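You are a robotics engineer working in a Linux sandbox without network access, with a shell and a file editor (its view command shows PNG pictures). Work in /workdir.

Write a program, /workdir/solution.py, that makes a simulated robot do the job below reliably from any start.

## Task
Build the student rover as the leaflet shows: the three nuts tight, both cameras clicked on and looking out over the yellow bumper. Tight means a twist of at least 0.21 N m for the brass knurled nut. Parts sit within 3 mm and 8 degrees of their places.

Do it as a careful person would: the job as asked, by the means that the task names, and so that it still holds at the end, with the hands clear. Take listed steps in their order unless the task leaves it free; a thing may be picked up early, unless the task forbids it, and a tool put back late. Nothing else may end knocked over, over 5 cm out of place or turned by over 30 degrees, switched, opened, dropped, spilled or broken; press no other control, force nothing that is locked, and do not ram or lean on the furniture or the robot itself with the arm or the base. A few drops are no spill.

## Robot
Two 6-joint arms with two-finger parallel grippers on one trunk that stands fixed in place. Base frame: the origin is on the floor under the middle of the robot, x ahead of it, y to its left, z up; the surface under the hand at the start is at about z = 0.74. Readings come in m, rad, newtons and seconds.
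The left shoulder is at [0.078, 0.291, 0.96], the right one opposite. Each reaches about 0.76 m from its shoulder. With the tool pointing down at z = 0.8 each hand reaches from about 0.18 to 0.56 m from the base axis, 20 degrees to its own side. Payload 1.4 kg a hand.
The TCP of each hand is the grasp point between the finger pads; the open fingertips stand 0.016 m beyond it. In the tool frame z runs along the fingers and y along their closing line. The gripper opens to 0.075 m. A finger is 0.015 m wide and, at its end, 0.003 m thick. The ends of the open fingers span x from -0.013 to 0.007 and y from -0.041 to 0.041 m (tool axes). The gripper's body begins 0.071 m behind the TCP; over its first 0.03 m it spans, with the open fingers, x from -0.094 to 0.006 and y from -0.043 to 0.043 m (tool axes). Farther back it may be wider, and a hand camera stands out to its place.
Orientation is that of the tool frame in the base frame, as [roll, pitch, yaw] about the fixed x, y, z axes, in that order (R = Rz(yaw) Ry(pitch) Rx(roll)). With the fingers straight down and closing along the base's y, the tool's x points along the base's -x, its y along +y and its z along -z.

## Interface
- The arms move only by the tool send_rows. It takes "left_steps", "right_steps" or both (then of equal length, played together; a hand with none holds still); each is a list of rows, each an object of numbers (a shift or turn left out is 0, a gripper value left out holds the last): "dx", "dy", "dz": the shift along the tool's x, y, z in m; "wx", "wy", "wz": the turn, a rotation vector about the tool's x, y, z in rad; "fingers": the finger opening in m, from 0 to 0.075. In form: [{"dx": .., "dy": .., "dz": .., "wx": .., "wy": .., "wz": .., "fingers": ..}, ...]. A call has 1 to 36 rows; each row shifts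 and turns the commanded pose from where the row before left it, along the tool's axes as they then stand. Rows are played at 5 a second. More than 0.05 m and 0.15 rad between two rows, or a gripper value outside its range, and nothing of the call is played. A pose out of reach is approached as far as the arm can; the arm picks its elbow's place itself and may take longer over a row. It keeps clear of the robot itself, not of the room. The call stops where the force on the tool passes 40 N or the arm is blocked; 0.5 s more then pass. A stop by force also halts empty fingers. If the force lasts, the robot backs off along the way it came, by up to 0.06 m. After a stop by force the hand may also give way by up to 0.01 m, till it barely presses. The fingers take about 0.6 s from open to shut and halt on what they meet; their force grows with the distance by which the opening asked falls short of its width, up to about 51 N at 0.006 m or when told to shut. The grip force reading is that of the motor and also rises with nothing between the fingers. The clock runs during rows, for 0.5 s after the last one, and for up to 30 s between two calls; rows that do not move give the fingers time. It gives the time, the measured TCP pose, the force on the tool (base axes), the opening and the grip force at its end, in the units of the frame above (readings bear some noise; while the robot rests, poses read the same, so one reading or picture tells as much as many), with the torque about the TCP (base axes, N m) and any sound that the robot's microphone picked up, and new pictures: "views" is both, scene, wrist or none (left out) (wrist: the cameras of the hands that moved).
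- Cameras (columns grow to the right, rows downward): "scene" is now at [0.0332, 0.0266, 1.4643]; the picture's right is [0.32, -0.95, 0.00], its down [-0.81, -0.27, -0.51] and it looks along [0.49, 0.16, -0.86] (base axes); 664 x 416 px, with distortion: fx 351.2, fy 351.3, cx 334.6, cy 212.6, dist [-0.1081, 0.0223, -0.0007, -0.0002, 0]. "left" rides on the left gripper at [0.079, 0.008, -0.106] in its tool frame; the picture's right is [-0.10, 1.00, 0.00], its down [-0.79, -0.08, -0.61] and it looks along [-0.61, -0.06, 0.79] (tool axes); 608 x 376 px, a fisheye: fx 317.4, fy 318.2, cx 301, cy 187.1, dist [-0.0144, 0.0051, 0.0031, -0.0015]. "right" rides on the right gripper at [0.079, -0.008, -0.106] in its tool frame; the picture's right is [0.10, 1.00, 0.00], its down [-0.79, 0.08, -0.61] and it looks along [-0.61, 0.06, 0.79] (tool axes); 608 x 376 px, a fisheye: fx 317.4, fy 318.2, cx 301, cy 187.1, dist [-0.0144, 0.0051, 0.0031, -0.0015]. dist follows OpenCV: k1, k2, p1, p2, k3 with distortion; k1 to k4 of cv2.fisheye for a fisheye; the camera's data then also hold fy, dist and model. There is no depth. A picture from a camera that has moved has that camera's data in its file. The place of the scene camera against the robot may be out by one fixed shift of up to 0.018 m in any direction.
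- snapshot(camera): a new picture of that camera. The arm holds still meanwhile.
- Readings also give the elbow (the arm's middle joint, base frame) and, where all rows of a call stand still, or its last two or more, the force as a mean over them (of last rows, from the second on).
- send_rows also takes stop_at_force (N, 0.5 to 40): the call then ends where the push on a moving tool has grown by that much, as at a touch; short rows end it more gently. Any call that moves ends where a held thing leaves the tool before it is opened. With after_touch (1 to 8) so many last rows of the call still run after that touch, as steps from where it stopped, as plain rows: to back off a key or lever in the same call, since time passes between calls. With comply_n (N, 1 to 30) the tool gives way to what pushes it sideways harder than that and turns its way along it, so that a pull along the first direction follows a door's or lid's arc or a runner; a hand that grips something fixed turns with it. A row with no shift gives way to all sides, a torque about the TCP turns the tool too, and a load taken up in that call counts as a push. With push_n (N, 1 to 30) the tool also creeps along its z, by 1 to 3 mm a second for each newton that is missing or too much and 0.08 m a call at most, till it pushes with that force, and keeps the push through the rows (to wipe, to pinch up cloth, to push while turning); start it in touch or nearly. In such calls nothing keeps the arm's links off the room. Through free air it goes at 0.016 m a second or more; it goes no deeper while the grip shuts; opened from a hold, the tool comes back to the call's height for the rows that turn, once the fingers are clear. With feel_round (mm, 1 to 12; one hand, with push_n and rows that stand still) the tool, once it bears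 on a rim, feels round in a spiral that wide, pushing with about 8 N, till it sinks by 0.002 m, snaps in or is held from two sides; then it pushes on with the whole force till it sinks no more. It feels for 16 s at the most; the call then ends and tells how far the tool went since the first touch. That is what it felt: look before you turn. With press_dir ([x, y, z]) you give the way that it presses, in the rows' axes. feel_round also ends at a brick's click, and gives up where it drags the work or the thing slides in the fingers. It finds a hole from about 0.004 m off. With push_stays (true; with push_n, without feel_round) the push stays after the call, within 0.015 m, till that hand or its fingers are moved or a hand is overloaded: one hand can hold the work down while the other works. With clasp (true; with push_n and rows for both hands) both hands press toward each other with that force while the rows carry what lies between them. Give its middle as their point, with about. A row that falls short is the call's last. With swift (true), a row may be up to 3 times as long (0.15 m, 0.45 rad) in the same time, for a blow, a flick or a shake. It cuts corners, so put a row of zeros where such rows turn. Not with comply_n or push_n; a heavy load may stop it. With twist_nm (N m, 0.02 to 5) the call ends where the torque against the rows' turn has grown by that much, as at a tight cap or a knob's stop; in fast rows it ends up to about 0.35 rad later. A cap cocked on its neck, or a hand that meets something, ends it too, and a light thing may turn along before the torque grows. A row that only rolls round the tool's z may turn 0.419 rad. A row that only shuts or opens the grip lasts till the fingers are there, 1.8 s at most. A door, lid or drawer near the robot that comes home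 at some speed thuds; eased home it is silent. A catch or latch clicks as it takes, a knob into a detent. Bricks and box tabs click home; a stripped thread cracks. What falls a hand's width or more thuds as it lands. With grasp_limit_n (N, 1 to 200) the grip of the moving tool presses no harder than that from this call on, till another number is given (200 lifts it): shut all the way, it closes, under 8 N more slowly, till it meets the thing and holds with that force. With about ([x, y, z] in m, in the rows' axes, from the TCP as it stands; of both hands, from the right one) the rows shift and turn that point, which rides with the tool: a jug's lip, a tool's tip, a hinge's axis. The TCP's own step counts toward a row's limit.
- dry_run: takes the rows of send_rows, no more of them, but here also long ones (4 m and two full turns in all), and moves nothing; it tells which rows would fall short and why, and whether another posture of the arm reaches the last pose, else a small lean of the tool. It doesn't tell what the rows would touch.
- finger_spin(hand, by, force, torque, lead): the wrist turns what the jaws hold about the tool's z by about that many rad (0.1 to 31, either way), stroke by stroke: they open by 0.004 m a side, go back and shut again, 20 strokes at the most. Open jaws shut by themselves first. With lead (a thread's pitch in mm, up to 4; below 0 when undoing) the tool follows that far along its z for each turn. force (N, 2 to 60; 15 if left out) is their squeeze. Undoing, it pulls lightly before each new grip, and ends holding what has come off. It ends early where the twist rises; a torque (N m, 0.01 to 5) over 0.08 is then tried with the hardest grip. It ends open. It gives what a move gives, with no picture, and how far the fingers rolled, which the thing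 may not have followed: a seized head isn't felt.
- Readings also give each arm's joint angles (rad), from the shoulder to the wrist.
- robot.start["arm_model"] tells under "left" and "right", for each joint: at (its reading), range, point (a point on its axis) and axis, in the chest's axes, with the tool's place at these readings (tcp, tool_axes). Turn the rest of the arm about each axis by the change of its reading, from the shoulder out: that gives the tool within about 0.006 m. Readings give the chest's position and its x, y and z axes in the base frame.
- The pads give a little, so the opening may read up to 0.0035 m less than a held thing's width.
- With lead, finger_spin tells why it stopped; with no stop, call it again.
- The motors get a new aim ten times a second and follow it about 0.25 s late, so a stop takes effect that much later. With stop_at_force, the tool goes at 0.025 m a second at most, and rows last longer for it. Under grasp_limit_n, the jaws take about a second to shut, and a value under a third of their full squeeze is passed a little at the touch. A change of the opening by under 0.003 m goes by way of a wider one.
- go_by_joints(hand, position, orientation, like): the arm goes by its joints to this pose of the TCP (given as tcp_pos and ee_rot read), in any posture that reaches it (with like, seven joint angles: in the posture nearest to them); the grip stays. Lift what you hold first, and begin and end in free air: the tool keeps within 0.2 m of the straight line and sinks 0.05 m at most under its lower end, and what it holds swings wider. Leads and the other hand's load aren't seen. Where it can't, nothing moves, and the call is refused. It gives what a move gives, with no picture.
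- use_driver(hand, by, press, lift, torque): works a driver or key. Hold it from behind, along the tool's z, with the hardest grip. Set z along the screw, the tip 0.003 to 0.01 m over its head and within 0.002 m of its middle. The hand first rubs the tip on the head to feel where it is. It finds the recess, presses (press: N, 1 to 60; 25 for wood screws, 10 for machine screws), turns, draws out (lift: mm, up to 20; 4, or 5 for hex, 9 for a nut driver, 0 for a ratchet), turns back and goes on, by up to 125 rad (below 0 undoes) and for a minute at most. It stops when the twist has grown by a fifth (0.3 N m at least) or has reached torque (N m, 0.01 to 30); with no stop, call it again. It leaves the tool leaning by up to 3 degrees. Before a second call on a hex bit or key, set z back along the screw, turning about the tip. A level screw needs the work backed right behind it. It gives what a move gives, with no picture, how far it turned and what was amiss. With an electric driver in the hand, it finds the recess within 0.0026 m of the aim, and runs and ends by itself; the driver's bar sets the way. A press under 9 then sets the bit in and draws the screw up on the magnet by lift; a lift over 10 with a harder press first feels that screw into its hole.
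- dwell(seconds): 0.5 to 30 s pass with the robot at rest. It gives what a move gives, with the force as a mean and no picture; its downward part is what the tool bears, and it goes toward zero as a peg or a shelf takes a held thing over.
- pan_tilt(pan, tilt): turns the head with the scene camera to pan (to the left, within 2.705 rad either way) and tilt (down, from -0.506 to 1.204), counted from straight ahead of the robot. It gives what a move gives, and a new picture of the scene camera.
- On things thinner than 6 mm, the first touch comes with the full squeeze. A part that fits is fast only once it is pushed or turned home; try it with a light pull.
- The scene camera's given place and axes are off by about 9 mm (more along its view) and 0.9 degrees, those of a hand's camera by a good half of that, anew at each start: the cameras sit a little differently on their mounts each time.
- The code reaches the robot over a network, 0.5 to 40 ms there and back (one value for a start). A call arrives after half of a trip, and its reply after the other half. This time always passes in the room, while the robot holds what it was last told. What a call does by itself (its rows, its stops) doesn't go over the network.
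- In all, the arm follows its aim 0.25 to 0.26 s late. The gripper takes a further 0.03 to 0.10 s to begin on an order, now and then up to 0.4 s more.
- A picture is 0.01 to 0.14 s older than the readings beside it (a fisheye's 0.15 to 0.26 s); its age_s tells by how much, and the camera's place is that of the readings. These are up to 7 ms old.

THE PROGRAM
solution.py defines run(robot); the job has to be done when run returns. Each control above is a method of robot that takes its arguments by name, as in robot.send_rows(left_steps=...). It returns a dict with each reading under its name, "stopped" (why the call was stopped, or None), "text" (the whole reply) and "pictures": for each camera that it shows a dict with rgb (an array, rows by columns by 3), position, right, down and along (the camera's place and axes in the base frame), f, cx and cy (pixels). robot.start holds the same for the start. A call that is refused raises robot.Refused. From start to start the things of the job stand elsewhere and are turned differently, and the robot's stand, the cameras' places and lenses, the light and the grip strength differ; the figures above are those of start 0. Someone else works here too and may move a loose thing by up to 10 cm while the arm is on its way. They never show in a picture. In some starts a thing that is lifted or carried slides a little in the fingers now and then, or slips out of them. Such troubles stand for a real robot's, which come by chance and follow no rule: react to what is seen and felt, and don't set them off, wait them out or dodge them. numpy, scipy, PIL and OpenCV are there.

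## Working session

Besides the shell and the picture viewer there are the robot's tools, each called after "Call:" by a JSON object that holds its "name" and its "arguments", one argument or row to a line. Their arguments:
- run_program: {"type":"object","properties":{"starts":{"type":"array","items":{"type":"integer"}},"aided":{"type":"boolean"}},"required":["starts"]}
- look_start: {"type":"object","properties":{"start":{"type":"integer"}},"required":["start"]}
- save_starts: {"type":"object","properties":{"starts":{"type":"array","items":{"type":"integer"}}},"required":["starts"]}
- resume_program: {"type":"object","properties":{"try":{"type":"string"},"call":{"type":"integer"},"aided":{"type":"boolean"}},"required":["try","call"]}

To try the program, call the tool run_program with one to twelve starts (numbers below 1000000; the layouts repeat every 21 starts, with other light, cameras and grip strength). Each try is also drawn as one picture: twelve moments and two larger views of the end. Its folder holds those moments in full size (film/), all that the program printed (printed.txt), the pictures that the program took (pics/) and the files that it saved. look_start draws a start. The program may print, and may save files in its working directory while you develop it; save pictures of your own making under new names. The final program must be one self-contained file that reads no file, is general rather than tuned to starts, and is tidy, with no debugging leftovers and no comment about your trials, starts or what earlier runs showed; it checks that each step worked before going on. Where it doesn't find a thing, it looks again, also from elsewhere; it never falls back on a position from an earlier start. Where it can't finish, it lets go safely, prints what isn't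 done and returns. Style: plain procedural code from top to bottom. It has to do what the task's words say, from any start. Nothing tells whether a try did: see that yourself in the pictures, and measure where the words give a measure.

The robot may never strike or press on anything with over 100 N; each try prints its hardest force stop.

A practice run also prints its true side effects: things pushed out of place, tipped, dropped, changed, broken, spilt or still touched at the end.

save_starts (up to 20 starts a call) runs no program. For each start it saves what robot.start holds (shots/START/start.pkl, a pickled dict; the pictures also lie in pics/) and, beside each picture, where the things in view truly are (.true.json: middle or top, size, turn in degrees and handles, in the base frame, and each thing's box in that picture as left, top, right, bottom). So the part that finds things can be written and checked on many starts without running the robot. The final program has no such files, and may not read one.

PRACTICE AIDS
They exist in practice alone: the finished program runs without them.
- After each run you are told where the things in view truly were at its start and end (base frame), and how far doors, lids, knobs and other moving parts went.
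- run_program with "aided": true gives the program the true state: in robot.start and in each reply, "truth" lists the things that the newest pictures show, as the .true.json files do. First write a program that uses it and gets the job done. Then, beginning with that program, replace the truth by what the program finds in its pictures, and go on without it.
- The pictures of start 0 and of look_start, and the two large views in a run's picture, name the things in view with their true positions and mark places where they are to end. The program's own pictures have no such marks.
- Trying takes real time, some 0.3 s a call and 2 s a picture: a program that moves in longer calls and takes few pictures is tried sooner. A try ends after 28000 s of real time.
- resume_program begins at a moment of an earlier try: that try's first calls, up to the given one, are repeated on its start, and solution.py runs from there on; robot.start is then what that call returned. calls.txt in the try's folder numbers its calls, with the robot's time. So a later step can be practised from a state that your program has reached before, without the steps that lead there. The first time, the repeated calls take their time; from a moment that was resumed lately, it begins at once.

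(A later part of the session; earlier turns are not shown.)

```bash
cd /workdir; cat src/d_see.py
```

```text
# ---------------------------------------------------------------- where things are

POSE, PARENT = {}, {}  # each frame's pose in its parent frame; without a parent, in the robot's base frame


def kind_of(name):
    return name.split('#')[0]


def chain(name):
    return [] if name is None else [name] + chain(PARENT.get(name))


def place(name):
    return np.eye(4) if name is None else place(PARENT.get(name)) @ POSE[name]


def attach(name, parent, T=None):
    """Let a thing ride on another frame, at T or else where it is now."""
    POSE[name] = inv(place(parent)) @ place(name) if T is None else T
    PARENT[name] = parent


def things(root=None):
    """Every thing with a shape, or those that ride on root."""
    return [name for name in POSE if kind_of(name) in MODEL and (root is None or root in chain(name))]


def loose_things():
    return [name for name in things() if PARENT.get(name) is None]


def within(*spreads):
    """Information matrix for these spreads: mm along, then degrees about x, y and z."""
    return np.diag((np.repeat(spreads, 6 // len(spreads)) * np.repeat([MM, pi / 180], 3)) ** -2.)


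def flat(mm, deg):
    return within(mm, mm, .02, .01, .01, deg)


# ---------------------------------------------------------------- fitting edges

def project(view, X):
    k = view['dist']
    if view['model'] == 'fisheye':
        r = np.hypot(X[..., 0], X[..., 1]) + 1e-12
        angle = np.arctan2(r, X[..., 2])
        s = np.minimum(angle, 1.3) ** 2
        scale = angle * (1 + s * (k[0] + s * (k[1] + s * (k[2] + s * k[3])))) / r
        x, y = X[..., 0] * scale, X[..., 1] * scale
    else:
        a, b = X[..., 0] / X[..., 2], X[..., 1] / X[..., 2]
        s = a * a + b * b
        scale = 1 + s * (k[0] + s * (k[1] + s * k[4]))
        x = a * scale + 2 * k[2] * a * b + k[3] * (s + 2 * a * a)
        y = b * scale + 2 * k[3] * a * b + k[2] * (s + 2 * b * b)
    return np.stack([view['f'] * x + view['cx'], view['fy'] * y + view['cy']], -1)


def as_view(picture, camera):
    smooth = cv2.GaussianBlur(np.asarray(picture['rgb'], np.float32), (0, 0), .6)
    strip = cv2.blur(smooth, (1, 4))[::4]
    grain = max(1.0, np.median(norm(strip[:, 2:] - strip[:, :-2], axis=2)))
    return dict(picture, frame=camera + ' camera', smooth=smooth, grain=grain)


def in_picture(view, X, uv):
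    rows, columns = view['smooth'].shape[:2]
    return (uv > 4).all(-1) & (uv < (columns - 5, rows - 5)).all(-1) & (X[..., 2] > .53 * norm(X, axis=-1))


def hidden(view, X, names):
    """Which of the points X (camera frame) lie behind one of the named things."""
    out, far = np.zeros(len(X), bool), norm(X, axis=1)
    camera = place(view['frame'])
    for name in names:
        T = inv(place(name)) @ camera
        eye, ways = T[:3, 3], X @ T[:3, :3].T
        if "stalk" in name:
            continue
        for body in MODEL[kind_of(name)]:
            if 'planes' not in body:
                continue
            middle = body['middle'] - eye
            near = np.flatnonzero(~out & (middle @ middle - (ways @ middle / far) ** 2 < (body['radius'] + .002) ** 2))
            if len(near):
                rate = ways[near] @ body['planes'][:, :3].T
                room = -.1 * MM - body['planes'][:, :3] @ eye - body['planes'][:, 3]
                t = room / np.where(np.abs(rate) < 1e-12, 1e-12, rate)
                out[near] |= np.maximum(np.where(rate < 0, t, 0).max(1), 0) < np.where(rate >= 0, t, 1).min(1).clip(max=1)
    return out


def edges(view, names):
    """Points along those edges of the named things that the view should show, or None."""
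    to_camera, found = inv(place(view['frame'])), []
    for name in names:
        T = to_camera @ place(name)
        for body in MODEL[kind_of(name)]:
            if not body['weight']:
                continue
            V = carry(T, body['points'])
            ahead = V.mean(0) / norm(V.mean(0))
            if ahead[2] < .2 or (V @ ahead).min() < .01:
                continue
            if 'planes' in body:
                spread = (V / (V @ ahead)[:, None])[:, :2].astype(np.float32)
                V = V[cv2.convexHull(spread, returnPoints=False)[:, 0]]
            uv = project(view, V)
            step, hop = np.roll(V, -1, 0) - V, np.roll(uv, -1, 0) - uv
            sense = np.sign(np.sum(uv[:, 0] * hop[:, 1] - uv[:, 1] * hop[:, 0]))
            run = np.append(0, np.cumsum(norm(hop, axis=1) + 1e-9))
            count = max(6, int(run[-1] / 3))
            at = np.interp((np.arange(count) + .5) * run[-1] / count, run, np.arange(len(run)))
            i = at.astype(int)
            found.append((V[i] + step[i] * (at - i)[:, None], sense * step[i], np.tile(body['tone'], (count, 1)),
                          np.full(count, body['weight']), np.full(count, name)))
    if not found:
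        return None
    E = dict(zip(('X', 'along', 'tone', 'weight', 'owner'), map(np.concatenate, zip(*found))))
    E['uv'] = project(view, E['X'])
    way = project(view, E['X'] + E['along'] * 1e-3) - E['uv']
    E['normal'] = way[:, ::-1] * (1, -1) / (norm(way, axis=1)[:, None] + 1e-18)
    keep = np.flatnonzero(in_picture(view, E['X'], E['uv']))
    keep = keep[~hidden(view, E['X'][keep], things())]
    return {key: column[keep] for key, column in E.items()} if len(keep) else None


def match(view, E, reach):
    """Where along each point's normal the picture has edges of the right tone, and how clear they are (0 to 1)."""
    offsets = np.arange(-reach - 3, reach + 3.1, .5)
    n, profile = E['normal'][:, None], 0
    for aside in (-1, 0, 1):
        at = (E['uv'][:, None] + n * offsets[:, None] + aside * n[..., ::-1] * (1, -1)).astype(np.float32)
        profile = profile + cv2.remap(view['smooth'], at, None, cv2.INTER_CUBIC, borderMode=cv2.BORDER_REPLICATE) / 3
    own = profile[:, :-4] - profile[:, 4:]
    drop, count = own.copy(), np.ones((len(own), 1, 1), np.float32)
    for step in (1, -1):
        joined = (norm(np.roll(E['uv'], step, 0) - E['uv'], axis=1) < 4) & (norm(np.roll(n, step, 0) - n, axis=2)[:, 0] < .7)
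        drop[joined] += np.roll(own, step, 0)[joined]
        count[joined] += 1
    drop /= count
    contrast = norm(drop, axis=2)
    strength = np.where(E['tone'].any(1)[:, None], np.einsum('ndc,nc->nd', drop, E['tone']).clip(0), contrast)
    a, b, c = strength[:, :-2], strength[:, 1:-1], strength[:, 2:]
    peak = (b > a) & (b >= c) & (b > view['grain']) & (b > .25 * cv2.dilate(contrast, np.ones((1, 11)))[:, 1:-1])
    clear = peak * (.6 * b ** 2 / (b ** 2 + (2 * view['grain']) ** 2) + .45 * b / (b + 20))
    where = offsets[3:-3] + .25 * peak * (a - c) / np.minimum(a - 2 * b + c, -1e-6)
    where -= .6 * (own.sum(2) / (profile[:, :-4] + profile[:, 4:]).sum(2).clip(1))[:, 1:-1]  # light bleeds into dark
    best = np.argsort(-clear, axis=1)[:, :2 + int(reach / 5)]
    return np.take_along_axis(where, best, 1), np.take_along_axis(clear, best, 1)


def slopes(view, E, frames):
    """How each edge point moves along its normal, in pixels, per twist of each frame."""
    g = np.stack([np.sum((project(view, E['X'] + d) - E['uv']) * E['normal'], 1) for d in np.eye(3) * 1e-6], 1) * 1e6
    J, owners = np.zeros((len(g), 6 * len(frames))), np.unique(E['owner'])
    for k, frame in enumerate(frames):
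        sign = np.isin(E['owner'], [name for name in owners if frame in chain(name)]) - 1. * (frame in chain(view['frame']))
        if sign.any():
            T = inv(place(frame)) @ place(view['frame'])
            local = g @ T[:3, :3].T
            J[:, 6 * k:6 * k + 6] = np.c_[local, np.cross(carry(T, E['X']), local)] * sign[:, None]
    return J


def fit(views, names, free, guesses=40, centres=None):
    """Move the frames in free {frame: information on its pose} till the edges of the named things fit the views.

    Many guesses are tried at first, so that no edge is taken for its neighbour. Returns the frames' covariance.
    """
    centres = {**{frame: POSE[frame] for frame in free}, **(centres or {})}
    info = block_diag(*free.values())
    H, scatter = info[None], np.linalg.cholesky(np.linalg.inv(info))
    for stage, count in enumerate((guesses, guesses // 4, 1, 1)):
        seen = [(view, E) for view, E in ((view, edges(view, names)) for view in views) if E]
        if not seen or not count:
            continue
        J = np.vstack([slopes(view, E, free) for view, E in seen])
        blur = np.concatenate([np.hypot(.55, .15 * MM * view['f'] / norm(E['X'], axis=1)) for view, E in seen])
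        weight = np.concatenate([E['weight'] for _, E in seen]) * .27 / blur
        off = np.concatenate([twist(inv(centres[frame]) @ POSE[frame]) for frame in free])
        x = np.random.default_rng(stage).normal(size=(count, len(off))) @ scatter.T
        x *= np.linspace(0, 1, count)[:, None] ** .5 * (.4 if stage else 1.7)
        reach = int(np.clip(np.percentile(np.abs(x @ J.T), 97) + 3, 3, 36))
        where, clear = map(np.vstack, zip(*(match(view, E, reach) for view, E in seen)))
        for width in (max(4, reach / 4), 3, 2, 1.5, 1, 1) if count > 1 else (1.5, 1, 1):
            miss = np.float32(where - (x @ J.T)[..., None])
            near = np.float32(clear) * np.exp(-.5 * (miss / np.float32(width * blur[:, None])).clip(-9, 9) ** 2)
            miss, near = np.take_along_axis(miss, near.argmax(2)[..., None], 2)[..., 0], near.max(2)
            score = near @ weight - .5 * np.sum((x + off) @ info * (x + off), 1)
            w = near * weight / (width * blur ** 2)
            H = (J.T * w[:, None]) @ J + info
            x = x + np.linalg.solve(H, ((w * miss) @ J - (x + off) @ info)[..., None])[..., 0]
        for frame, step in zip(free, x[score.argmax()].reshape(-1, 6)):
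            POSE[frame] = POSE[frame] @ untwist(step)
    return np.linalg.inv(H[0])


def agreement(views, names):
    """The share of the things' edges that the views confirm."""
    confirmed, expected = 0, 3
    for view in views:
        E = edges(view, names)
        if E:
            where, clear = match(view, E, 2)
            blur = np.hypot(.8, .25 * MM * view['f'] / norm(E['X'], axis=1))
            confirmed += E['weight'] @ (clear * np.exp(-.5 * (where / blur[:, None]) ** 2)).max(1)
            expected += E['weight'].sum()
    return confirmed / expected


def sightings(view, names, span):
    """The likeliest shifts of the things across the picture, within span pixels, as turns about the camera."""
    E = edges(view, names)
    if not E:
        return []
    soft = cv2.GaussianBlur(view['smooth'], (0, 0), .8)
    slope = [np.pad(cv2.Sobel(soft, -1, dx, 1 - dx) / 4, ((span, span), (span, span), (0, 0))) for dx in (1, 0)]
    size = 2 * span + 1
    score = np.zeros((size, size), np.float32)
    for i in range(0, len(E['uv']), 1 + len(E['uv']) // 300):
        (u, v), (nx, ny), tone = E['uv'][i].round().astype(int), np.float32(E['normal'][i]), np.float32(E['tone'][i])
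        gx, gy = (g[v:v + size, u:u + size] for g in slope)
        across, along = gx * nx + gy * ny, gx * ny - gy * nx
        if tone.any():
            s = (-across @ tone - np.abs(along @ tone)).clip(0) ** 2
        else:
            s = ((across ** 2 - 3 * along ** 2) @ np.ones(3, np.float32)).clip(0)
        score += E['weight'][i] * s / (s + (2 * view['grain']) ** 2)
    score = cv2.GaussianBlur(score, (0, 0), 1)
    v, u = np.nonzero((score == cv2.dilate(score, np.ones((7, 7)))) & (score > .7 * score.max()))
    middle = E['X'].mean(0)
    rate = (project(view, middle + np.cross(np.eye(3) * 1e-4, middle)) - project(view, middle)).T * 1e4
    return [untwist(np.r_[0, 0, 0, np.linalg.pinv(rate) @ (u[i] - span, v[i] - span)]) for i in np.argsort(-score[v, u])[:4]]


# ---------------------------------------------------------------- searching the table

CELL = 2.5 * MM


def tints(rgb, table):
    """Brightness and hue against the table's colour."""
    ratio = (np.asarray(rgb) / table).clip(0, 1.6)
    return np.float32((ratio - 1) @ np.array([(.33, .33, .33), (1.8, -1.8, 0), (-.7, -.7, 1.4)]).T)


def stamp(names, eye, middle, half):
    """The things in their colours, as the eye sees them against the table round middle."""
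    image, mask = np.zeros((2 * half + 1, 2 * half + 1, 3), np.float32), np.zeros((2 * half + 1, 2 * half + 1), np.float32)
    for name in names:
        T = place(name)
        for body in MODEL[kind_of(name)]:
            if body['colour']:
                V = carry(T, body['points']) - eye
                cast = eye[:2] + V[:, :2] * (TABLE - eye[2]) / V[:, 2:].clip(max=-.005)
                outline = np.int32(((cast - middle) / CELL + half) * 16)
                if 'planes' in body or cv2.contourArea(outline, True) > 0:
                    outline = cv2.convexHull(outline) if 'planes' in body else outline
                    cv2.fillPoly(image, [outline], tints(body['colour'], BEIGE).tolist(), shift=4)
                    cv2.fillPoly(mask, [outline], 1, shift=4)
    return image, mask


def search(view, name, spots, radius):
    """Poses on the table, within radius of the spots, where the view has the thing's colours; the best first."""
    camera, kind, before = place(view['frame']), kind_of(name), POSE[name]
    if 'table' not in view:
        X = carry(inv(camera), level(np.mgrid[.27:.7:.006, -.18:.62:.006].reshape(2, -1).T, TABLE))
        X = X[in_picture(view, X, project(view, X))]
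        u, v = project(view, X).astype(int).T
        colours = view['smooth'][v, u]
        if len(colours) < 50:
            return []
        view['table'] = np.median(colours[colours.sum(1) >= .75 * np.percentile(colours.sum(1), 80)], axis=0)
    half = int((norm(SKIN[kind], axis=1).max() + .03) / CELL)
    size, found = half + int(radius / CELL), []
    cells = (np.mgrid[-size:size + 1, -size:size + 1].T * CELL).reshape(-1, 2)
    others = [other for other in things() if name not in chain(other)]
    for spot in spots:
        X = carry(inv(camera), level(cells + spot, TABLE)).reshape(2 * size + 1, -1, 3)
        uv = project(view, X)
        seen = in_picture(view, X, uv) * (1 - stamp(others, camera[:3, 3], spot, size)[1])
        image = tints(cv2.remap(view['smooth'], np.float32(uv), None, cv2.INTER_LINEAR), view['table']) * seen[..., None]
        energy = (image ** 2).sum(2)
        for yaw in [0] if kind in ROUND else range(-180, 180, 12):
            POSE[name] = standing(*spot, yaw)
            pattern, mask = stamp(things(name), camera[:3, 3], spot, half)
            pattern, mask = cv2.GaussianBlur(pattern, (0, 0), .7), cv2.dilate(mask, np.ones((9, 9)))
            score = 2 * cv2.matchTemplate(image, pattern, cv2.TM_CCORR) / (
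                cv2.matchTemplate(energy, mask, cv2.TM_CCORR) + (pattern ** 2).sum() + 1e-3)
            _, top, _, at = cv2.minMaxLoc(score)
            found.append((top - .04 * (abs(yaw) > 90), standing(*(spot + (np.array(at) + half - size) * CELL), yaw)))
    POSE[name] = before
    return sorted(found, key=lambda one: -one[0])


def find(view, name, spots, radius):
    """Put the thing where it best fits the view, if it is seen anywhere near the spots."""
    before, tried, best = POSE[name], [], (1.0, None)
    for colour, T in search(view, name, spots, radius):
        if len(tried) == 8 or colour < max(.4, best[0] - 1):
            break
        if all(norm(T[:3, 3] - other[:3, 3]) > .015 or abs(heading(inv(T) @ other)) > 5 for other in tried):
            tried.append(T)
            POSE[name] = T
            fit([view], things(name), {name: flat(4, 5)}, 20)
            best = max(best, (colour + agreement([view], things(name)), POSE[name]), key=lambda one: one[0])
    POSE[name] = before if best[1] is None else best[1]
    return best[1] is not None
```

```bash
cd /workdir; cat src/e_move.py src/f_look.py
```

```text
# ---------------------------------------------------------------- moving
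# The joints stick, so the arms are steered joint by joint, with each command leading its joint by the friction.

LIVE = {}  # the robot, and its newest readings
AIM = {}  # the joint angles that each arm was last told
LEAD = {hand: np.outer((-1, 1), (3.5, 22, 15, 15, 11, 10)) * 1e-3 for hand in HANDS}  # going down, going up
USUAL_KICK = np.array([(16, 46, 28, 22, 15, 13), (13, 34, 24, 16, 17, 13)]) * 1e-3  # a pulse that just frees a joint
KICK = {hand: USUAL_KICK.copy() for hand in HANDS}
DRIFT = {hand: np.zeros(6) for hand in HANDS}  # where the tool was last seen, against the arm model
OPEN = 0.075


def read_tool(hand):
    return pose(Rotation.from_euler('xyz', LIVE[hand + '_ee_rot']).as_matrix(), LIVE[hand + '_tcp_pos'])


def joints(hand):
    return solve(hand, read_tool(hand))


def opening(hand):
    return LIVE[hand + '_width']


def held(hand):
    return next((name for name in things(hand) if kind_of(name) in PARTS), None)


def take_in(reply):
    """Note the readings; return the pictures as views."""
    LIVE.update(reply)
    for hand in HANDS:
        POSE[hand] = moved(tool_at(hand, joints(hand)), DRIFT[hand])
        for side, sign in (('+', 1), ('-', -1)):
            attach(f'finger{side}#{hand}', hand, shift(y=sign * opening(hand) / 2 / MM))
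    return [as_view(picture, camera) for camera, picture in (reply.get('pictures') or {}).items()]


def snap(camera):
    return as_view(LIVE['robot'].snapshot(camera=camera)['pictures'][camera], camera)


def play(hand, aims, fingers=None, rest=0, **options):
    """Command these joint angles in turn, then stand still for some rows."""
    rows, T = [], links(hand, AIM[hand])[0]
    for aim in aims:
        x = gap(T, links(hand, aim)[0])
        for q in np.linspace(AIM[hand], aim, 2 + int(max(norm(x[:3]) / .045, norm(x[3:]) / .14)))[1:]:
            T, before = links(hand, q)[0], T
            rows.append(dict(zip(('dx', 'dy', 'dz', 'wx', 'wy', 'wz'), twist(inv(before) @ T).tolist())))
        AIM[hand] = aim
    rows += [{} for _ in range(rest)]
    if fingers is not None:
        rows[0]['fingers'] = float(np.clip(fingers, 0, OPEN))
    for first in range(0, len(rows), 36):
        take_in(LIVE['robot'].send_rows(**{hand + '_steps': rows[first:first + 36]}, **options))
        if LIVE['stopped']:
            AIM[hand] = joints(hand)
            raise Trouble(f'the {hand} arm stopped: {LIVE["stopped"]}')


def settle(hand):
    """Tell the arm its aim outright, since many small steps add up to an error."""
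    T = links(hand, AIM[hand])[0]
    try:
        take_in(LIVE['robot'].go_by_joints(hand=hand, position=T[:3, 3].tolist(), like=LIVE[hand + '_joint angles'],
                                           orientation=Rotation.from_matrix(T[:3, :3]).as_euler('xyz').tolist()))
    except LIVE['robot'].Refused:
        note('REFUSED')
        play(hand, [], rest=1)


def slack(hand):
    """The aim at which the arm stays where it is and gives way alike to all sides."""
    return joints(hand) + LEAD[hand].mean(0)


def steer(hand, path, free_air=True, **options):
    """Make the joints follow a path; in free air, learn their friction from where they end."""
    last, travel, aims = joints(hand), np.zeros(6), []
    for q in path:
        step = np.where(np.abs(q - last) > .002, q - last, 0)
        last, travel = last + step, np.where(step * travel < 0, step, travel + step)
        aims.append(q + np.choose(np.sign(travel).astype(int) + 1, (LEAD[hand][0], LEAD[hand].mean(0), LEAD[hand][1])))
    play(hand, aims, **options)
    if free_air:
        for j in np.flatnonzero(np.abs(travel) > .04):
            LEAD[hand][int(travel[j] > 0), j] += .12 * np.clip(path[-1][j] - joints(hand)[j], -.012, .012)


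def reach_for(hand, T, exact=True):
    return joints_for(hand, moved(T, -DRIFT[hand]), exact)


def raised(T, height):
    return pose(None, (0, 0, height)) @ T


def eased(length):
    """Shares of a way that is so many rows long, slowing down at the end."""
    steps = np.r_[.6, np.ones(int(length)), .5, .25]
    return np.cumsum(steps) / steps.sum()


def line(hand, A, B, pace=.02):
    x = gap(A, B)
    path = [reach_for(hand, moved(A, x * share)) for share in eased(max(norm(x[:3]), .25 * norm(x[3:])) / pace)]
    if min(map(leeway, path)) < 0:
        raise Trouble(f'the {hand} arm cannot reach {B[:3, 3].round(3)}')
    return path


def slide(hand, T, pace=.02, **options):
    steer(hand, line(hand, POSE[hand], T, pace), **options)


def trim(hand, goal, point, tolerance, tries=4, loose_shoulder=0.0):
    """Tap the joints toward the angles goal, till the tool is within tolerance (mm, degrees) at point."""
    for count in range(tries):
        q = joints(hand)
        _, places, axes = links(hand, q)
        J = np.vstack([np.cross(axes, point - places).T, axes.T])
        spread = np.linalg.inv(within(*tolerance)) + np.outer(J[:, 1], J[:, 1]) * loose_shoulder ** 2
        W = J.T @ np.linalg.solve(spread, J)
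        best = (goal - q) @ W @ (goal - q) - 1, None
        for used in itertools.chain(*(itertools.combinations(range(6), n) for n in range(1, 7))):
            used, step = list(used), np.zeros(6)
            noise = W.diagonal()[used] * np.array([1, 2, 1.5, 1, 1, 1])[used] ** 2
            step[used] = np.linalg.solve(W[np.ix_(used, used)] + np.diag(noise) * .15 ** 2, W[used] @ (goal - q))
            left = goal - q - step
            cost = left @ W @ left + noise @ (.0005 ** 2 + (.15 * step[used]) ** 2)
            best = min(best, (cost, step), key=lambda one: one[0])
        step = best[1]
        if step is None:
            return count
        way, rest = (step > 0).astype(int), slack(hand)
        gain = np.array([.6, .8, .7, .5, .45, .5])
        play(hand, [rest, rest + np.sign(step) * KICK[hand][way, range(6)] + step / gain, rest + step])
        short = (step - joints(hand) + q) * np.sign(step)
        KICK[hand][way, range(6)] += np.clip(.4 * short / gain / (1 + np.abs(step) / .01), -.004, .002)
        KICK[hand] = KICK[hand].clip(.7 * USUAL_KICK, 1.25 * USUAL_KICK)
    return tries


# ---------------------------------------------------------------- keeping clear

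def obstacles(hand, but=()):
    return np.vstack([carry(place(name), SKIN[kind_of(name)]) for name in things()
                      if hand not in chain(name) and name not in but])


def hand_points(width):
    """The hand's surface in the tool's axes, less the very ends of the fingers."""
    points = np.vstack([SKIN['finger+'][::2] + (0, width / 2, 0), SKIN['finger-'][::2] - (0, width / 2, 0),
                        SKIN['palm'][::2], SKIN['stalk']])
    return points[points[:, 2] < 4 * MM]


def clearance(tree, T, points):
    points = carry(T, points)
    return min(tree.query(points, distance_upper_bound=.03)[0].min(), points[:, 2].min() - TABLE, .03)


def overhead(hand, T, height):
    """Joint angles with the tool over T at this height, drawn in and pitched up as far as the arm needs."""
    out = T[:3, 3] - FOOT[hand]
    out = np.append(out[:2], 0) / norm(out[:2])
    for step in range(30):
        x = np.r_[(0, 0, height - T[2, 3]) - out * .006 * step, np.cross(out, (0, 0, 1)) * .012 * step]
        q = reach_for(hand, moved(T, x), exact=False)
        if leeway(q) > .02 and q[2] > .6:
            break
    return q.clip(LOW + .02, HIGH - .02)


def travel(hand, T, **options):
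    """Go up, across and down to T, as high as it takes to keep clear."""
    tree, points, load = cKDTree(obstacles(hand)), hand_points(OPEN)[::3], held(hand)
    if load:
        points = np.vstack([points, carry(POSE[load], SKIN[kind_of(load)][::1 + len(SKIN[kind_of(load)]) // 500])])
    start, best = POSE[hand], (-1, None)
    ends = [(end[:3, 3], clearance(tree, end, points)) for end in (start, T)]
    DRIFT[hand] = DRIFT[hand] * (norm(gap(start, T)[:3]) < .08)
    if leeway(reach_for(hand, T)) < 0:
        raise Trouble(f'the {hand} arm cannot reach {T[:3, 3].round(3)}')
    for height in np.arange(min(start[2, 3], T[2, 3], 1.1), 1.17, .035):
        corners = [joints(hand)] + [overhead(hand, start, z) for z in np.arange(height, start[2, 3] + .001, -.04)[::-1]]
        corners += [overhead(hand, T, z) for z in np.arange(height, T[2, 3] + .001, -.04)] + [reach_for(hand, T)]
        hops = [gap(links(hand, a)[0], links(hand, b)[0]) for a, b in zip(corners, corners[1:])]
        run = np.cumsum([0] + [max(norm(x[:3]) / .035, norm(x[3:]) / .11) + 1e-6 for x in hops])
        path = np.array([np.interp(eased(run[-1]) * run[-1], run, column) for column in np.array(corners).T]).T
        margin = 1
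        for q in np.vstack([path, (path[1:] + path[:-1]) / 2]):
            at = tool_at(hand, q)
            needed = min([.025] + [.6 * free + .25 * norm(at[:3, 3] - end) for end, free in ends])
            margin = min(margin, clearance(tree, at, points) - needed + .003)
            if margin < best[0]:
                break
        best = max(best, (margin, path), key=lambda one: one[0])
        if margin >= 0:
            break
    steer(hand, best[1], rest=1, **options)
    settle(hand)


def park(hand):
    T = standing(.44, .44, 0, 1.12) @ pointing(20, 50) if hand == 'left' else standing(.45, -.4, 0, 1.12) @ pointing(-14, 50)
    if norm(gap(POSE[hand], T)[:3]) > .03:
        travel(hand, T)


# ---------------------------------------------------------------- looking and calibrating

SIGHTS = {hand: [] for hand in HANDS}  # joint readings, with where the tool was seen to be
TABLE_SPOTS = np.mgrid[.34:.7:.22, -.12:.7:.22].reshape(2, -1).T


def stated_pose(view):
    axes = np.array([view['right'], view['down'], view['along']]).T
    return pose(Rotation.from_matrix(axes).as_matrix(), view['position'])


def measure(views, roots, loose=None, guesses=30, doubt=(1, .25)):
    """Fit the hands that took the views, and the things on roots; loose gives more freedom to some frames."""
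    loose, centres = loose or {}, dict(POSE)
    hands = {PARENT[view['frame']]: within(*doubt) for view in views}
    names = sorted({name for root in roots for name in things(root)})
    steady = [name for name in names if not set(chain(name)) & set(loose)]
    for view, hand in zip(views, hands):
        fit([view], steady, {hand: hands[hand] / 2}, guesses)
    for frame in loose:
        fit(views, things(frame), {frame: loose[frame]}, 2 * guesses)
    fit(views, names, {**hands, **{root: flat(.7, .5) for root in roots if PARENT.get(root) is None}, **loose}, 0, centres)
    for hand in hands:
        DRIFT[hand] = gap(tool_at(hand, joints(hand)), POSE[hand])


def neighbours(hand, count=6):
    return sorted(loose_things(), key=lambda name: norm(gap(POSE[hand], POSE[name])[:2]) - .15 * (name == 'base'))[:count]


def calibrate(hand):
    """Fit the arm's offsets to all that its camera has seen."""
    sights = SIGHTS[hand][:6] + SIGHTS[hand][6:][-14:]
    angles = [q + SAG * weight_torque(hand, q) for q, _ in sights]
    usual = np.array([10, 12, 12, 50, 40, 50, 12, 10, 6]) * 1e-3

    def misses(x):
        offsets = x * usual
        gaps = [gap(pose(None, offsets[6:]) @ links(hand, q + offsets[:6])[0], T) for q, (_, T) in zip(angles, sights)]
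        return np.append(gaps / np.repeat([.001, .004], 3), x)

    BIAS[hand] = least_squares(misses, BIAS[hand] / usual, loss='soft_l1', f_scale=2, max_nfev=8).x * usual
    DRIFT[hand] = gap(tool_at(hand, joints(hand)), POSE[hand])


def take_bearings(hand, T):
    """Look from T and find from the things in view where the hand truly is."""
    travel(hand, T)
    view, roots = snap(hand), loose_things()
    names = [name for root in roots for name in things(root)]
    before, camera, best = dict(POSE), place(view['frame']), (0, None)
    for roll in (0, 4, -4):
        POSE.update(before)
        POSE[hand] = camera @ turn(z=roll) @ inv(POSE[view['frame']])
        for swing in sightings(view, names, 40 if SIGHTS[hand] else 90):
            POSE.update(before)
            POSE[hand] = camera @ turn(z=roll) @ inv(swing) @ inv(POSE[view['frame']])
            fit([view], names, {hand: within(12, 12, 6, 2, 2, 2)}, 12)
            measure([view], roots, {root: flat(4, 3) for root in roots if root != 'base'}, 12, (4, 1))
            best = max(best, (agreement([view], names), dict(POSE)), key=lambda one: one[0])
            if best[0] > .6:
                break
        if best[0] > .6:
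            break
    POSE.update(best[1] if best[0] > .45 else before)
    DRIFT[hand] = np.zeros(6)
    if best[0] > .45:
        for root in roots:
            fit([view], things(root), {root: flat(4, 3)})
        if not SIGHTS['left']:
            correction = pose(None, gap(POSE[hand], before[hand])[:3] * (1, 1, 0))
            POSE.update({name: correction @ POSE[name] for name in roots + [hand, 'scene camera']})
        SIGHTS[hand].append((joints(hand), POSE[hand]))
        calibrate(hand)
    return best[0]


def survey(robot):
    """Park the arms, calibrate cameras and arms, and find every part."""
    LIVE['robot'] = robot
    views = take_in(robot.start)
    for hand in HANDS:
        AIM[hand] = joints(hand)
        attach('palm#' + hand, hand, np.eye(4))
        attach('stalk#' + hand, hand, np.eye(4))
        view = next(view for view in views if view['frame'] == hand + ' camera')
        attach(view['frame'], hand, inv(read_tool(hand)) @ stated_pose(view))
    for hand in HANDS:
        park(hand)
        play(hand, [], fingers=OPEN, rest=1)
        view = snap(hand)
        fit([view], ['finger+#' + hand, 'finger-#' + hand], {view['frame']: within(5, 5, 8, .5, .5, .5)}, 100)
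    scene = take_in(robot.pan_tilt(pan=.35, tilt=1.0))[0]
    POSE['scene camera'] = stated_pose(scene)
    for name in ('base', 'top deck', 'plywood deck', 'battery#0', 'battery#1', 'rack', 'crossbar', 'computer',
                 'black camera', 'nut#0', 'nut#1', 'nut#2', 'white camera'):
        POSE[name] = standing(0, 0)
        if name == 'rack':
            for i, y in enumerate((75, 25, -25)):
                attach(f'short post#{i}', name, shift(-26, y, 14))
                attach(f'long post#{i}', name, shift(26, y, 14))
            for i, x in enumerate((-26, 26)):
                attach(f'mast#{i}', name, shift(x, -75, 2))
        if not find(scene, name, TABLE_SPOTS, .115):
            raise Trouble(f'the {kind_of(name)} was not found')
    for hand, root, outlooks in (
            ('left', 'base', ((-40, 0, 1.0, -5, 15), (-60, 170, .98, 10, 15), (-30, -120, .98, -30, 30), (-70, -220, .9, -40, 5))),
            ('right', 'rack', ((-130, 0, .96, 40, 20), (-130, 110, 1.0, 70, 35), (-170, -40, .88, 10, 10)))):
        for x, y, z, yaw, pitch in outlooks:
            take_bearings(hand, standing(*POSE[root][:2, 3], 0, z) @ shift(x, y) @ pointing(yaw, pitch))
        park(hand)
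    fit([scene], [name for root in loose_things() for name in things(root)], {'scene camera': within(10, .7)})
```

```bash
cd /workdir; cat src/g_plan.py src/h_work.py
```

```text
# ---------------------------------------------------------------- choosing grips

LOOSE, SQUARE = (.5, .5, 1.5, 1.5, 1.5, 15), (.5, .5, 1.5, 1, 1, .5)
# grips: where the TCP goes, the tool's headings and the part's width there
# entry: how high over its seat the part first meets the rover; tolerance: how well it is lined up there
PARTS = {
    'short post': dict(grips=[((0, 0, 28), (0,), 15.6)], entry=116, tolerance=LOOSE),
    'long post': dict(grips=[((0, 0, 38), (0,), 15.6)], entry=70, tolerance=LOOSE),
    'mast': dict(grips=[((0, 0, 58), (0,), 12.6)], entry=12, tolerance=LOOSE),
    'nut': dict(grips=[((0, 0, 21), (0,), 27)], entry=9, tolerance=LOOSE),
    'battery': dict(grips=[((x, 0, 30), (0,), 34) for x in (-18, 0, 10, 18)] + [((0, 0, 30), (90, -90), 66)],
                    entry=10.6, tolerance=SQUARE),
    'computer': dict(grips=[((0, y, 30), (90, -90), 48) for y in (0, 15, -15)], entry=11, tolerance=SQUARE),
    'plywood deck': dict(grips=[((-7.8, 0, 24), (90, -90), 55)], entry=76, tolerance=(.5, .5, 1.5, .7, .7, .3)),
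    'top deck': dict(grips=[((14, y, 25), range(-90, 91, 15), 20) for y in (40, -40)], entry=15,
                     tolerance=(.5, .5, 1.5, .7, .7, .3)),
    'black camera': dict(grips=[((0, 0, 25), (90, -90), 25)], entry=5.6, tolerance=SQUARE),
    'crossbar': dict(grips=[((0, 0, 19), (90, -90), 20), ((0, 0, 31), range(-45, 46, 15), 8)], entry=12, tolerance=SQUARE),
    'white camera': dict(grips=[((0, 0, 30), (0,), 40)], entry=8.4, tolerance=(.5, .5, 1.5, 1.5, 1.5, 1.5))}


def spins(kind, T):
    return [T @ turn(z=angle) for angle in range(0, 360, 10 if kind in ROUND else 180 if kind in ('battery', 'crossbar') else 360)]


def grips(kind):
    """Each way to hold a part: how awkward it is, the tool's pose in the part's frame, and the width."""
    for point, headings, width in PARTS[kind]['grips']:
        for yaw, pitch in itertools.product(headings, range(0, 61, 5)):
            tips = shift(*point) @ shift(z=-10) @ pointing(yaw, pitch)
            yield (pitch / 45) ** 2 + hypot(*point[:2]) / 40 + (width > 60), tips @ shift(z=-10), width * MM


def gape(width):
    return min(OPEN, width + .024)


def easiest(hand, tools, rise, tree, points):
    """The cost and the index of that tool pose which the arm holds with most ease and room, and can rise from."""
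    costs, best = [], (np.inf, None)
    for index, T in enumerate(tools):
        low = joints_for(hand, T, False)
        if leeway(low) > .08:
            margin = min(min(leeway(q), q[2] - .5) for q in (low, joints_for(hand, raised(T, rise), False)))
            if margin > .08:
                costs.append((3 * max(0, .35 - margin) + .5 * abs(low[4]) + .2 * abs(low[5]), index))
    for cost, index in sorted(costs):
        if cost < best[0]:
            free = clearance(tree, tools[index], points)
            if free > .0035:
                best = min(best, (cost + (.008 / free) ** 2, index), key=lambda one: one[0])
    return best


def ways_to_put(hand, name, goal, entry=0):
    """For each grip: its cost with setting the part down at goal, and the part's pose there."""
    kind, points = kind_of(name), obstacles(hand, [name])
    if kind in ROUND:
        points = points[norm(points[:, :2] - goal[:2, 3], axis=1) > .006]
    tree, goals, drop = cKDTree(points), spins(kind, goal), .04 * (kind == 'short post')
    for awkward, grip, width in grips(kind):
        cost, index = easiest(hand, [raised(T, drop) @ grip for T in goals], entry * MM + .012 - drop, tree,
                              hand_points(width + .005))
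        yield awkward + cost, goals[index or 0]


def best_grip(hand, name, start, ways):
    """The best way to take the part from start: cost, the tool's pose, the width, and the part's poses at both ends."""
    kind, best = kind_of(name), (np.inf,)
    tree, starts = cKDTree(obstacles(hand, [name])), spins(kind, start)
    for (putting, goal), (_, grip, width) in sorted(zip(ways, grips(kind)), key=lambda one: one[0][0]):
        if putting < best[0]:
            cost, index = easiest(hand, [T @ grip for T in starts], .045, tree, hand_points(gape(width)))
            if putting + cost < best[0]:
                best = putting + cost, grip, width, starts[index], goal
    return best


STEPS = (
    [(f'short post#{i}', shift(*RODS[i], 55)) for i in range(3)]
    + [('battery#0', shift(-12, 32, 55)), ('battery#1', shift(-12, -32, 55)), ('plywood deck', shift(z=95))]
    + [(f'long post#{i}', shift(*RODS[i], 101)) for i in range(3)]
    + [('computer', shift(-7.8, 0, 101)), ('top deck', shift(z=156))]
    + [(f'nut#{i}', shift(*RODS[i], 162)) for i in range(3)]
    + [('black camera', shift(-43.6, 0, 162)), ('mast#0', shift(14, 40, 164)), ('mast#1', shift(14, -40, 164)),
       ('crossbar', shift(14, 0, 246)), ('white camera', shift(14, 0, 259.6))])


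# ---------------------------------------------------------------- picking and putting

def root_of(name):
    return chain(name)[-1]


def pick(hand, name, grip, width, start):
    spin = inv(place(name)) @ start
    travel(hand, raised(start @ grip, .04), fingers=OPEN)
    roots = neighbours(hand)
    for height in (.022, 0):
        view = snap(hand)
        measure([view], roots)
        fit([view], things(root_of(name)), {root_of(name): flat(9, 4)}, 150)
        measure([view], roots, guesses=0)
        note('pick look', name, agreement([view], [name]), DRIFT[hand] * 1e3)
        T = raised(place(name) @ spin @ grip, height)
        slide(hand, T, .012, fingers=OPEN if height else gape(width), rest=1)
        trim(hand, reach_for(hand, T), T[:3, 3], (1.5, 1.5, 4, 3, 3, 4) if height else (.8, .8, 1.2, 1.2, 1.2, 3))
    note('at grip', gap(T, POSE[hand]) * 1e3)
    play(hand, [slack(hand)], fingers=width + .003, rest=1)
    play(hand, [], fingers=0, rest=4)
    view = snap(hand)
    attach(name, None)
    measure([view], set(roots + [name]), {name: within(1.5, 1.5, .1, .7, .7, 3)})
    note('gripped', opening(hand) * 1e3, LIVE[hand + '_gripper_force'], agreement([view], [name]), twist(inv(spin @ grip) @ inv(place(name)) @ POSE[hand]) * 1e3)
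    attach('grip#' + hand, hand, shift(z=8))
    attach(name, 'grip#' + hand)
    POSE[name] = POSE[name] @ spin
    slide(hand, raised(POSE[hand], .04), .012, free_air=False)


def in_hand(hand, name):
    return inv(POSE[hand]) @ place(name)


def look_at_load(hand, name, roots):
    POSE['grip#' + hand] = shift(z=8)
    views = [snap(hand)] + [snap(other) for other in LIVE.get('watching', ())]
    measure(views, roots + [name], {'grip#' + hand: within(.7, .3, .7, .5, 1, .5)})
    note('load', agreement(views, [name]), agreement(views, ['base']), twist(shift(z=-8) @ POSE['grip#' + hand]) * 1e3)
    return views


def let_go(hand, name, width, parent):
    play(hand, [slack(hand)], rest=1)
    play(hand, [], fingers=min(OPEN, width + .012), rest=3)
    attach(name, parent)


def put(hand, name, goal, width):
    part, seat = PARTS[kind_of(name)], inv(place('base')) @ goal

    def tool(height):
        return place('base') @ seat @ shift(z=height) @ inv(in_hand(hand, name))

    def off():
        return gap(place('base') @ seat @ shift(z=part['entry']), place(name)) * 1e3

    travel(hand, tool(part['entry'] + 14))
    if OBSERVE:
        travel('right', standing(*POSE['base'][:2, 3], 0, .97) @ shift(-90, -230) @ pointing(66, 35))
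        LIVE['watching'] = ['right']
    for attempt in range(4):
        for count in range(7):
            look_at_load(hand, name, ['base'])
            touch = reach_for(hand, tool(part['entry']))
            down = np.eye(6)[1] * MM / (norm((goal[:3, 3] - FOOT[hand])[:2]) - .02)
            note('hover', count, off(), (touch - 5 * down - joints(hand)) * 1e3)
            if count == 0:
                steer(hand, [joints(hand) * (1 - s) + (touch - 6 * down) * s for s in eased(1)])
            if trim(hand, touch - 5 * down, place(name)[:3, 3], part['tolerance'], 3, .005) == 0 and count:
                break
            play(hand, [], rest=1)
        start = joints(hand)
        start[1] = touch[1]
        path = [start + down * mm for mm in (-2, 0, 2)]
        T = moved(tool_at(hand, path[-1]), DRIFT[hand])
        steer(hand, path + line(hand, T, raised(T, -.009), .005), free_air=False, rest=2)
        note('engage', off(), LIVE[hand + '_contact_force'])
        look_at_load(hand, name, ['base'])
        note('ENGAGE', name, attempt, off())
        if off()[2] < -4 or kind_of(name) == 'nut':
            break
        slide(hand, tool(part['entry'] + 12), .008, free_air=False, rest=2)
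    else:
        raise Trouble('did not go in')
    if kind_of(name) == 'nut':
        return
    lowest = max(0, 171 - 55 - in_hand(hand, name)[2, 3] / MM - 52 / -POSE[hand][2, 2]) if kind_of(name) == 'short post' else -2
    slide(hand, tool(lowest), .008, free_air=False, rest=2)
    note('down', off(), LIVE[hand + '_contact_force'], LIVE.get('sound'))
    look_at_load(hand, name, ['base'])
    let_go(hand, name, width, 'base')
    POSE[name] = seat
    slide(hand, raised(POSE[hand], .03) @ shift(z=-15), .012, free_air=False, rest=1)
    views = [snap(hand)] + [snap(other) for other in LIVE.get('watching', ())]
    measure(views, ['base'], {name: within(1, 1, 3, 1, 1, 1)})
    note('SEATED', name, agreement(views, [name]), twist(inv(seat) @ POSE[name]) * 1e3)
    POSE[name] = seat
    LIVE['watching'] = []
    park('right')


def set_down(hand, name, spot, width):
    travel(hand, raised(spot @ inv(in_hand(hand, name)), .025))
    look_at_load(hand, name, neighbours(hand))
    slide(hand, raised(spot @ inv(in_hand(hand, name)), -.003), .008, free_air=False)
    let_go(hand, name, width, None)
    POSE[name] = standing(*POSE[name][:2, 3], heading(POSE[name]))
    slide(hand, raised(POSE[hand], .04), .012, free_air=False)


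def bring_near(name, ways):
    """Move a part to a free spot from which the left hand can take it to its place."""
    kind, tree = kind_of(name), cKDTree(np.vstack([carry(place(other), SKIN[kind_of(other)])[:, :2] for other in loose_things() if other != name]))
    spots = [standing(x, y, yaw) for x in np.arange(.31, .47, .03) for y in np.arange(-.08, .5, .03) for yaw in range(-90, 91, 30)]
    spots = [T for T in spots if tree.query(carry(T, SKIN[kind][::5])[:, :2])[0].min() > .022]
    spots.sort(key=lambda T: norm(T[:2, 3] - (.35, .12)) + abs(heading(T) + 30) / 2000)
    best, count = (np.inf,), 0
    for T in spots:
        onward = best_grip('left', name, T, ways)[0]
        for hand in HANDS if onward < best[0] else ():
            way = best_grip(hand, name, place(name), list(ways_to_put(hand, name, T, 20)))
            if onward + way[0] < best[0]:
                best = onward + way[0], hand, way
        count += best[0] < np.inf
        if count > 8:
            break
    _, hand, (_, grip, width, start, spot) = best
    note('bring', name, hand, best[0], 180 - lean(grip), spot[:2, 3], heading(spot))
    park(HANDS[hand == 'left'])
    pick(hand, name, grip, width, start)
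    set_down(hand, name, spot, width)
    park('right')


def install(name, seat):
    ways = list(ways_to_put('left', name, place('base') @ seat, PARTS[kind_of(name)]['entry']))
    if best_grip('left', name, place(name), ways)[0] > min(way[0] for way in ways) + 3:
        bring_near(name, ways)
    cost, grip, width, start, goal = best_grip('left', name, place(name), ways)
    note('PLAN', name, cost, 180 - lean(grip), heading(start @ grip @ turn(y=180)), heading(goal @ grip @ turn(y=180)))
    pick('left', name, grip, width, start)
    checkpoint('picked ' + name)
    put('left', name, goal, width)
    checkpoint('put ' + name)
```

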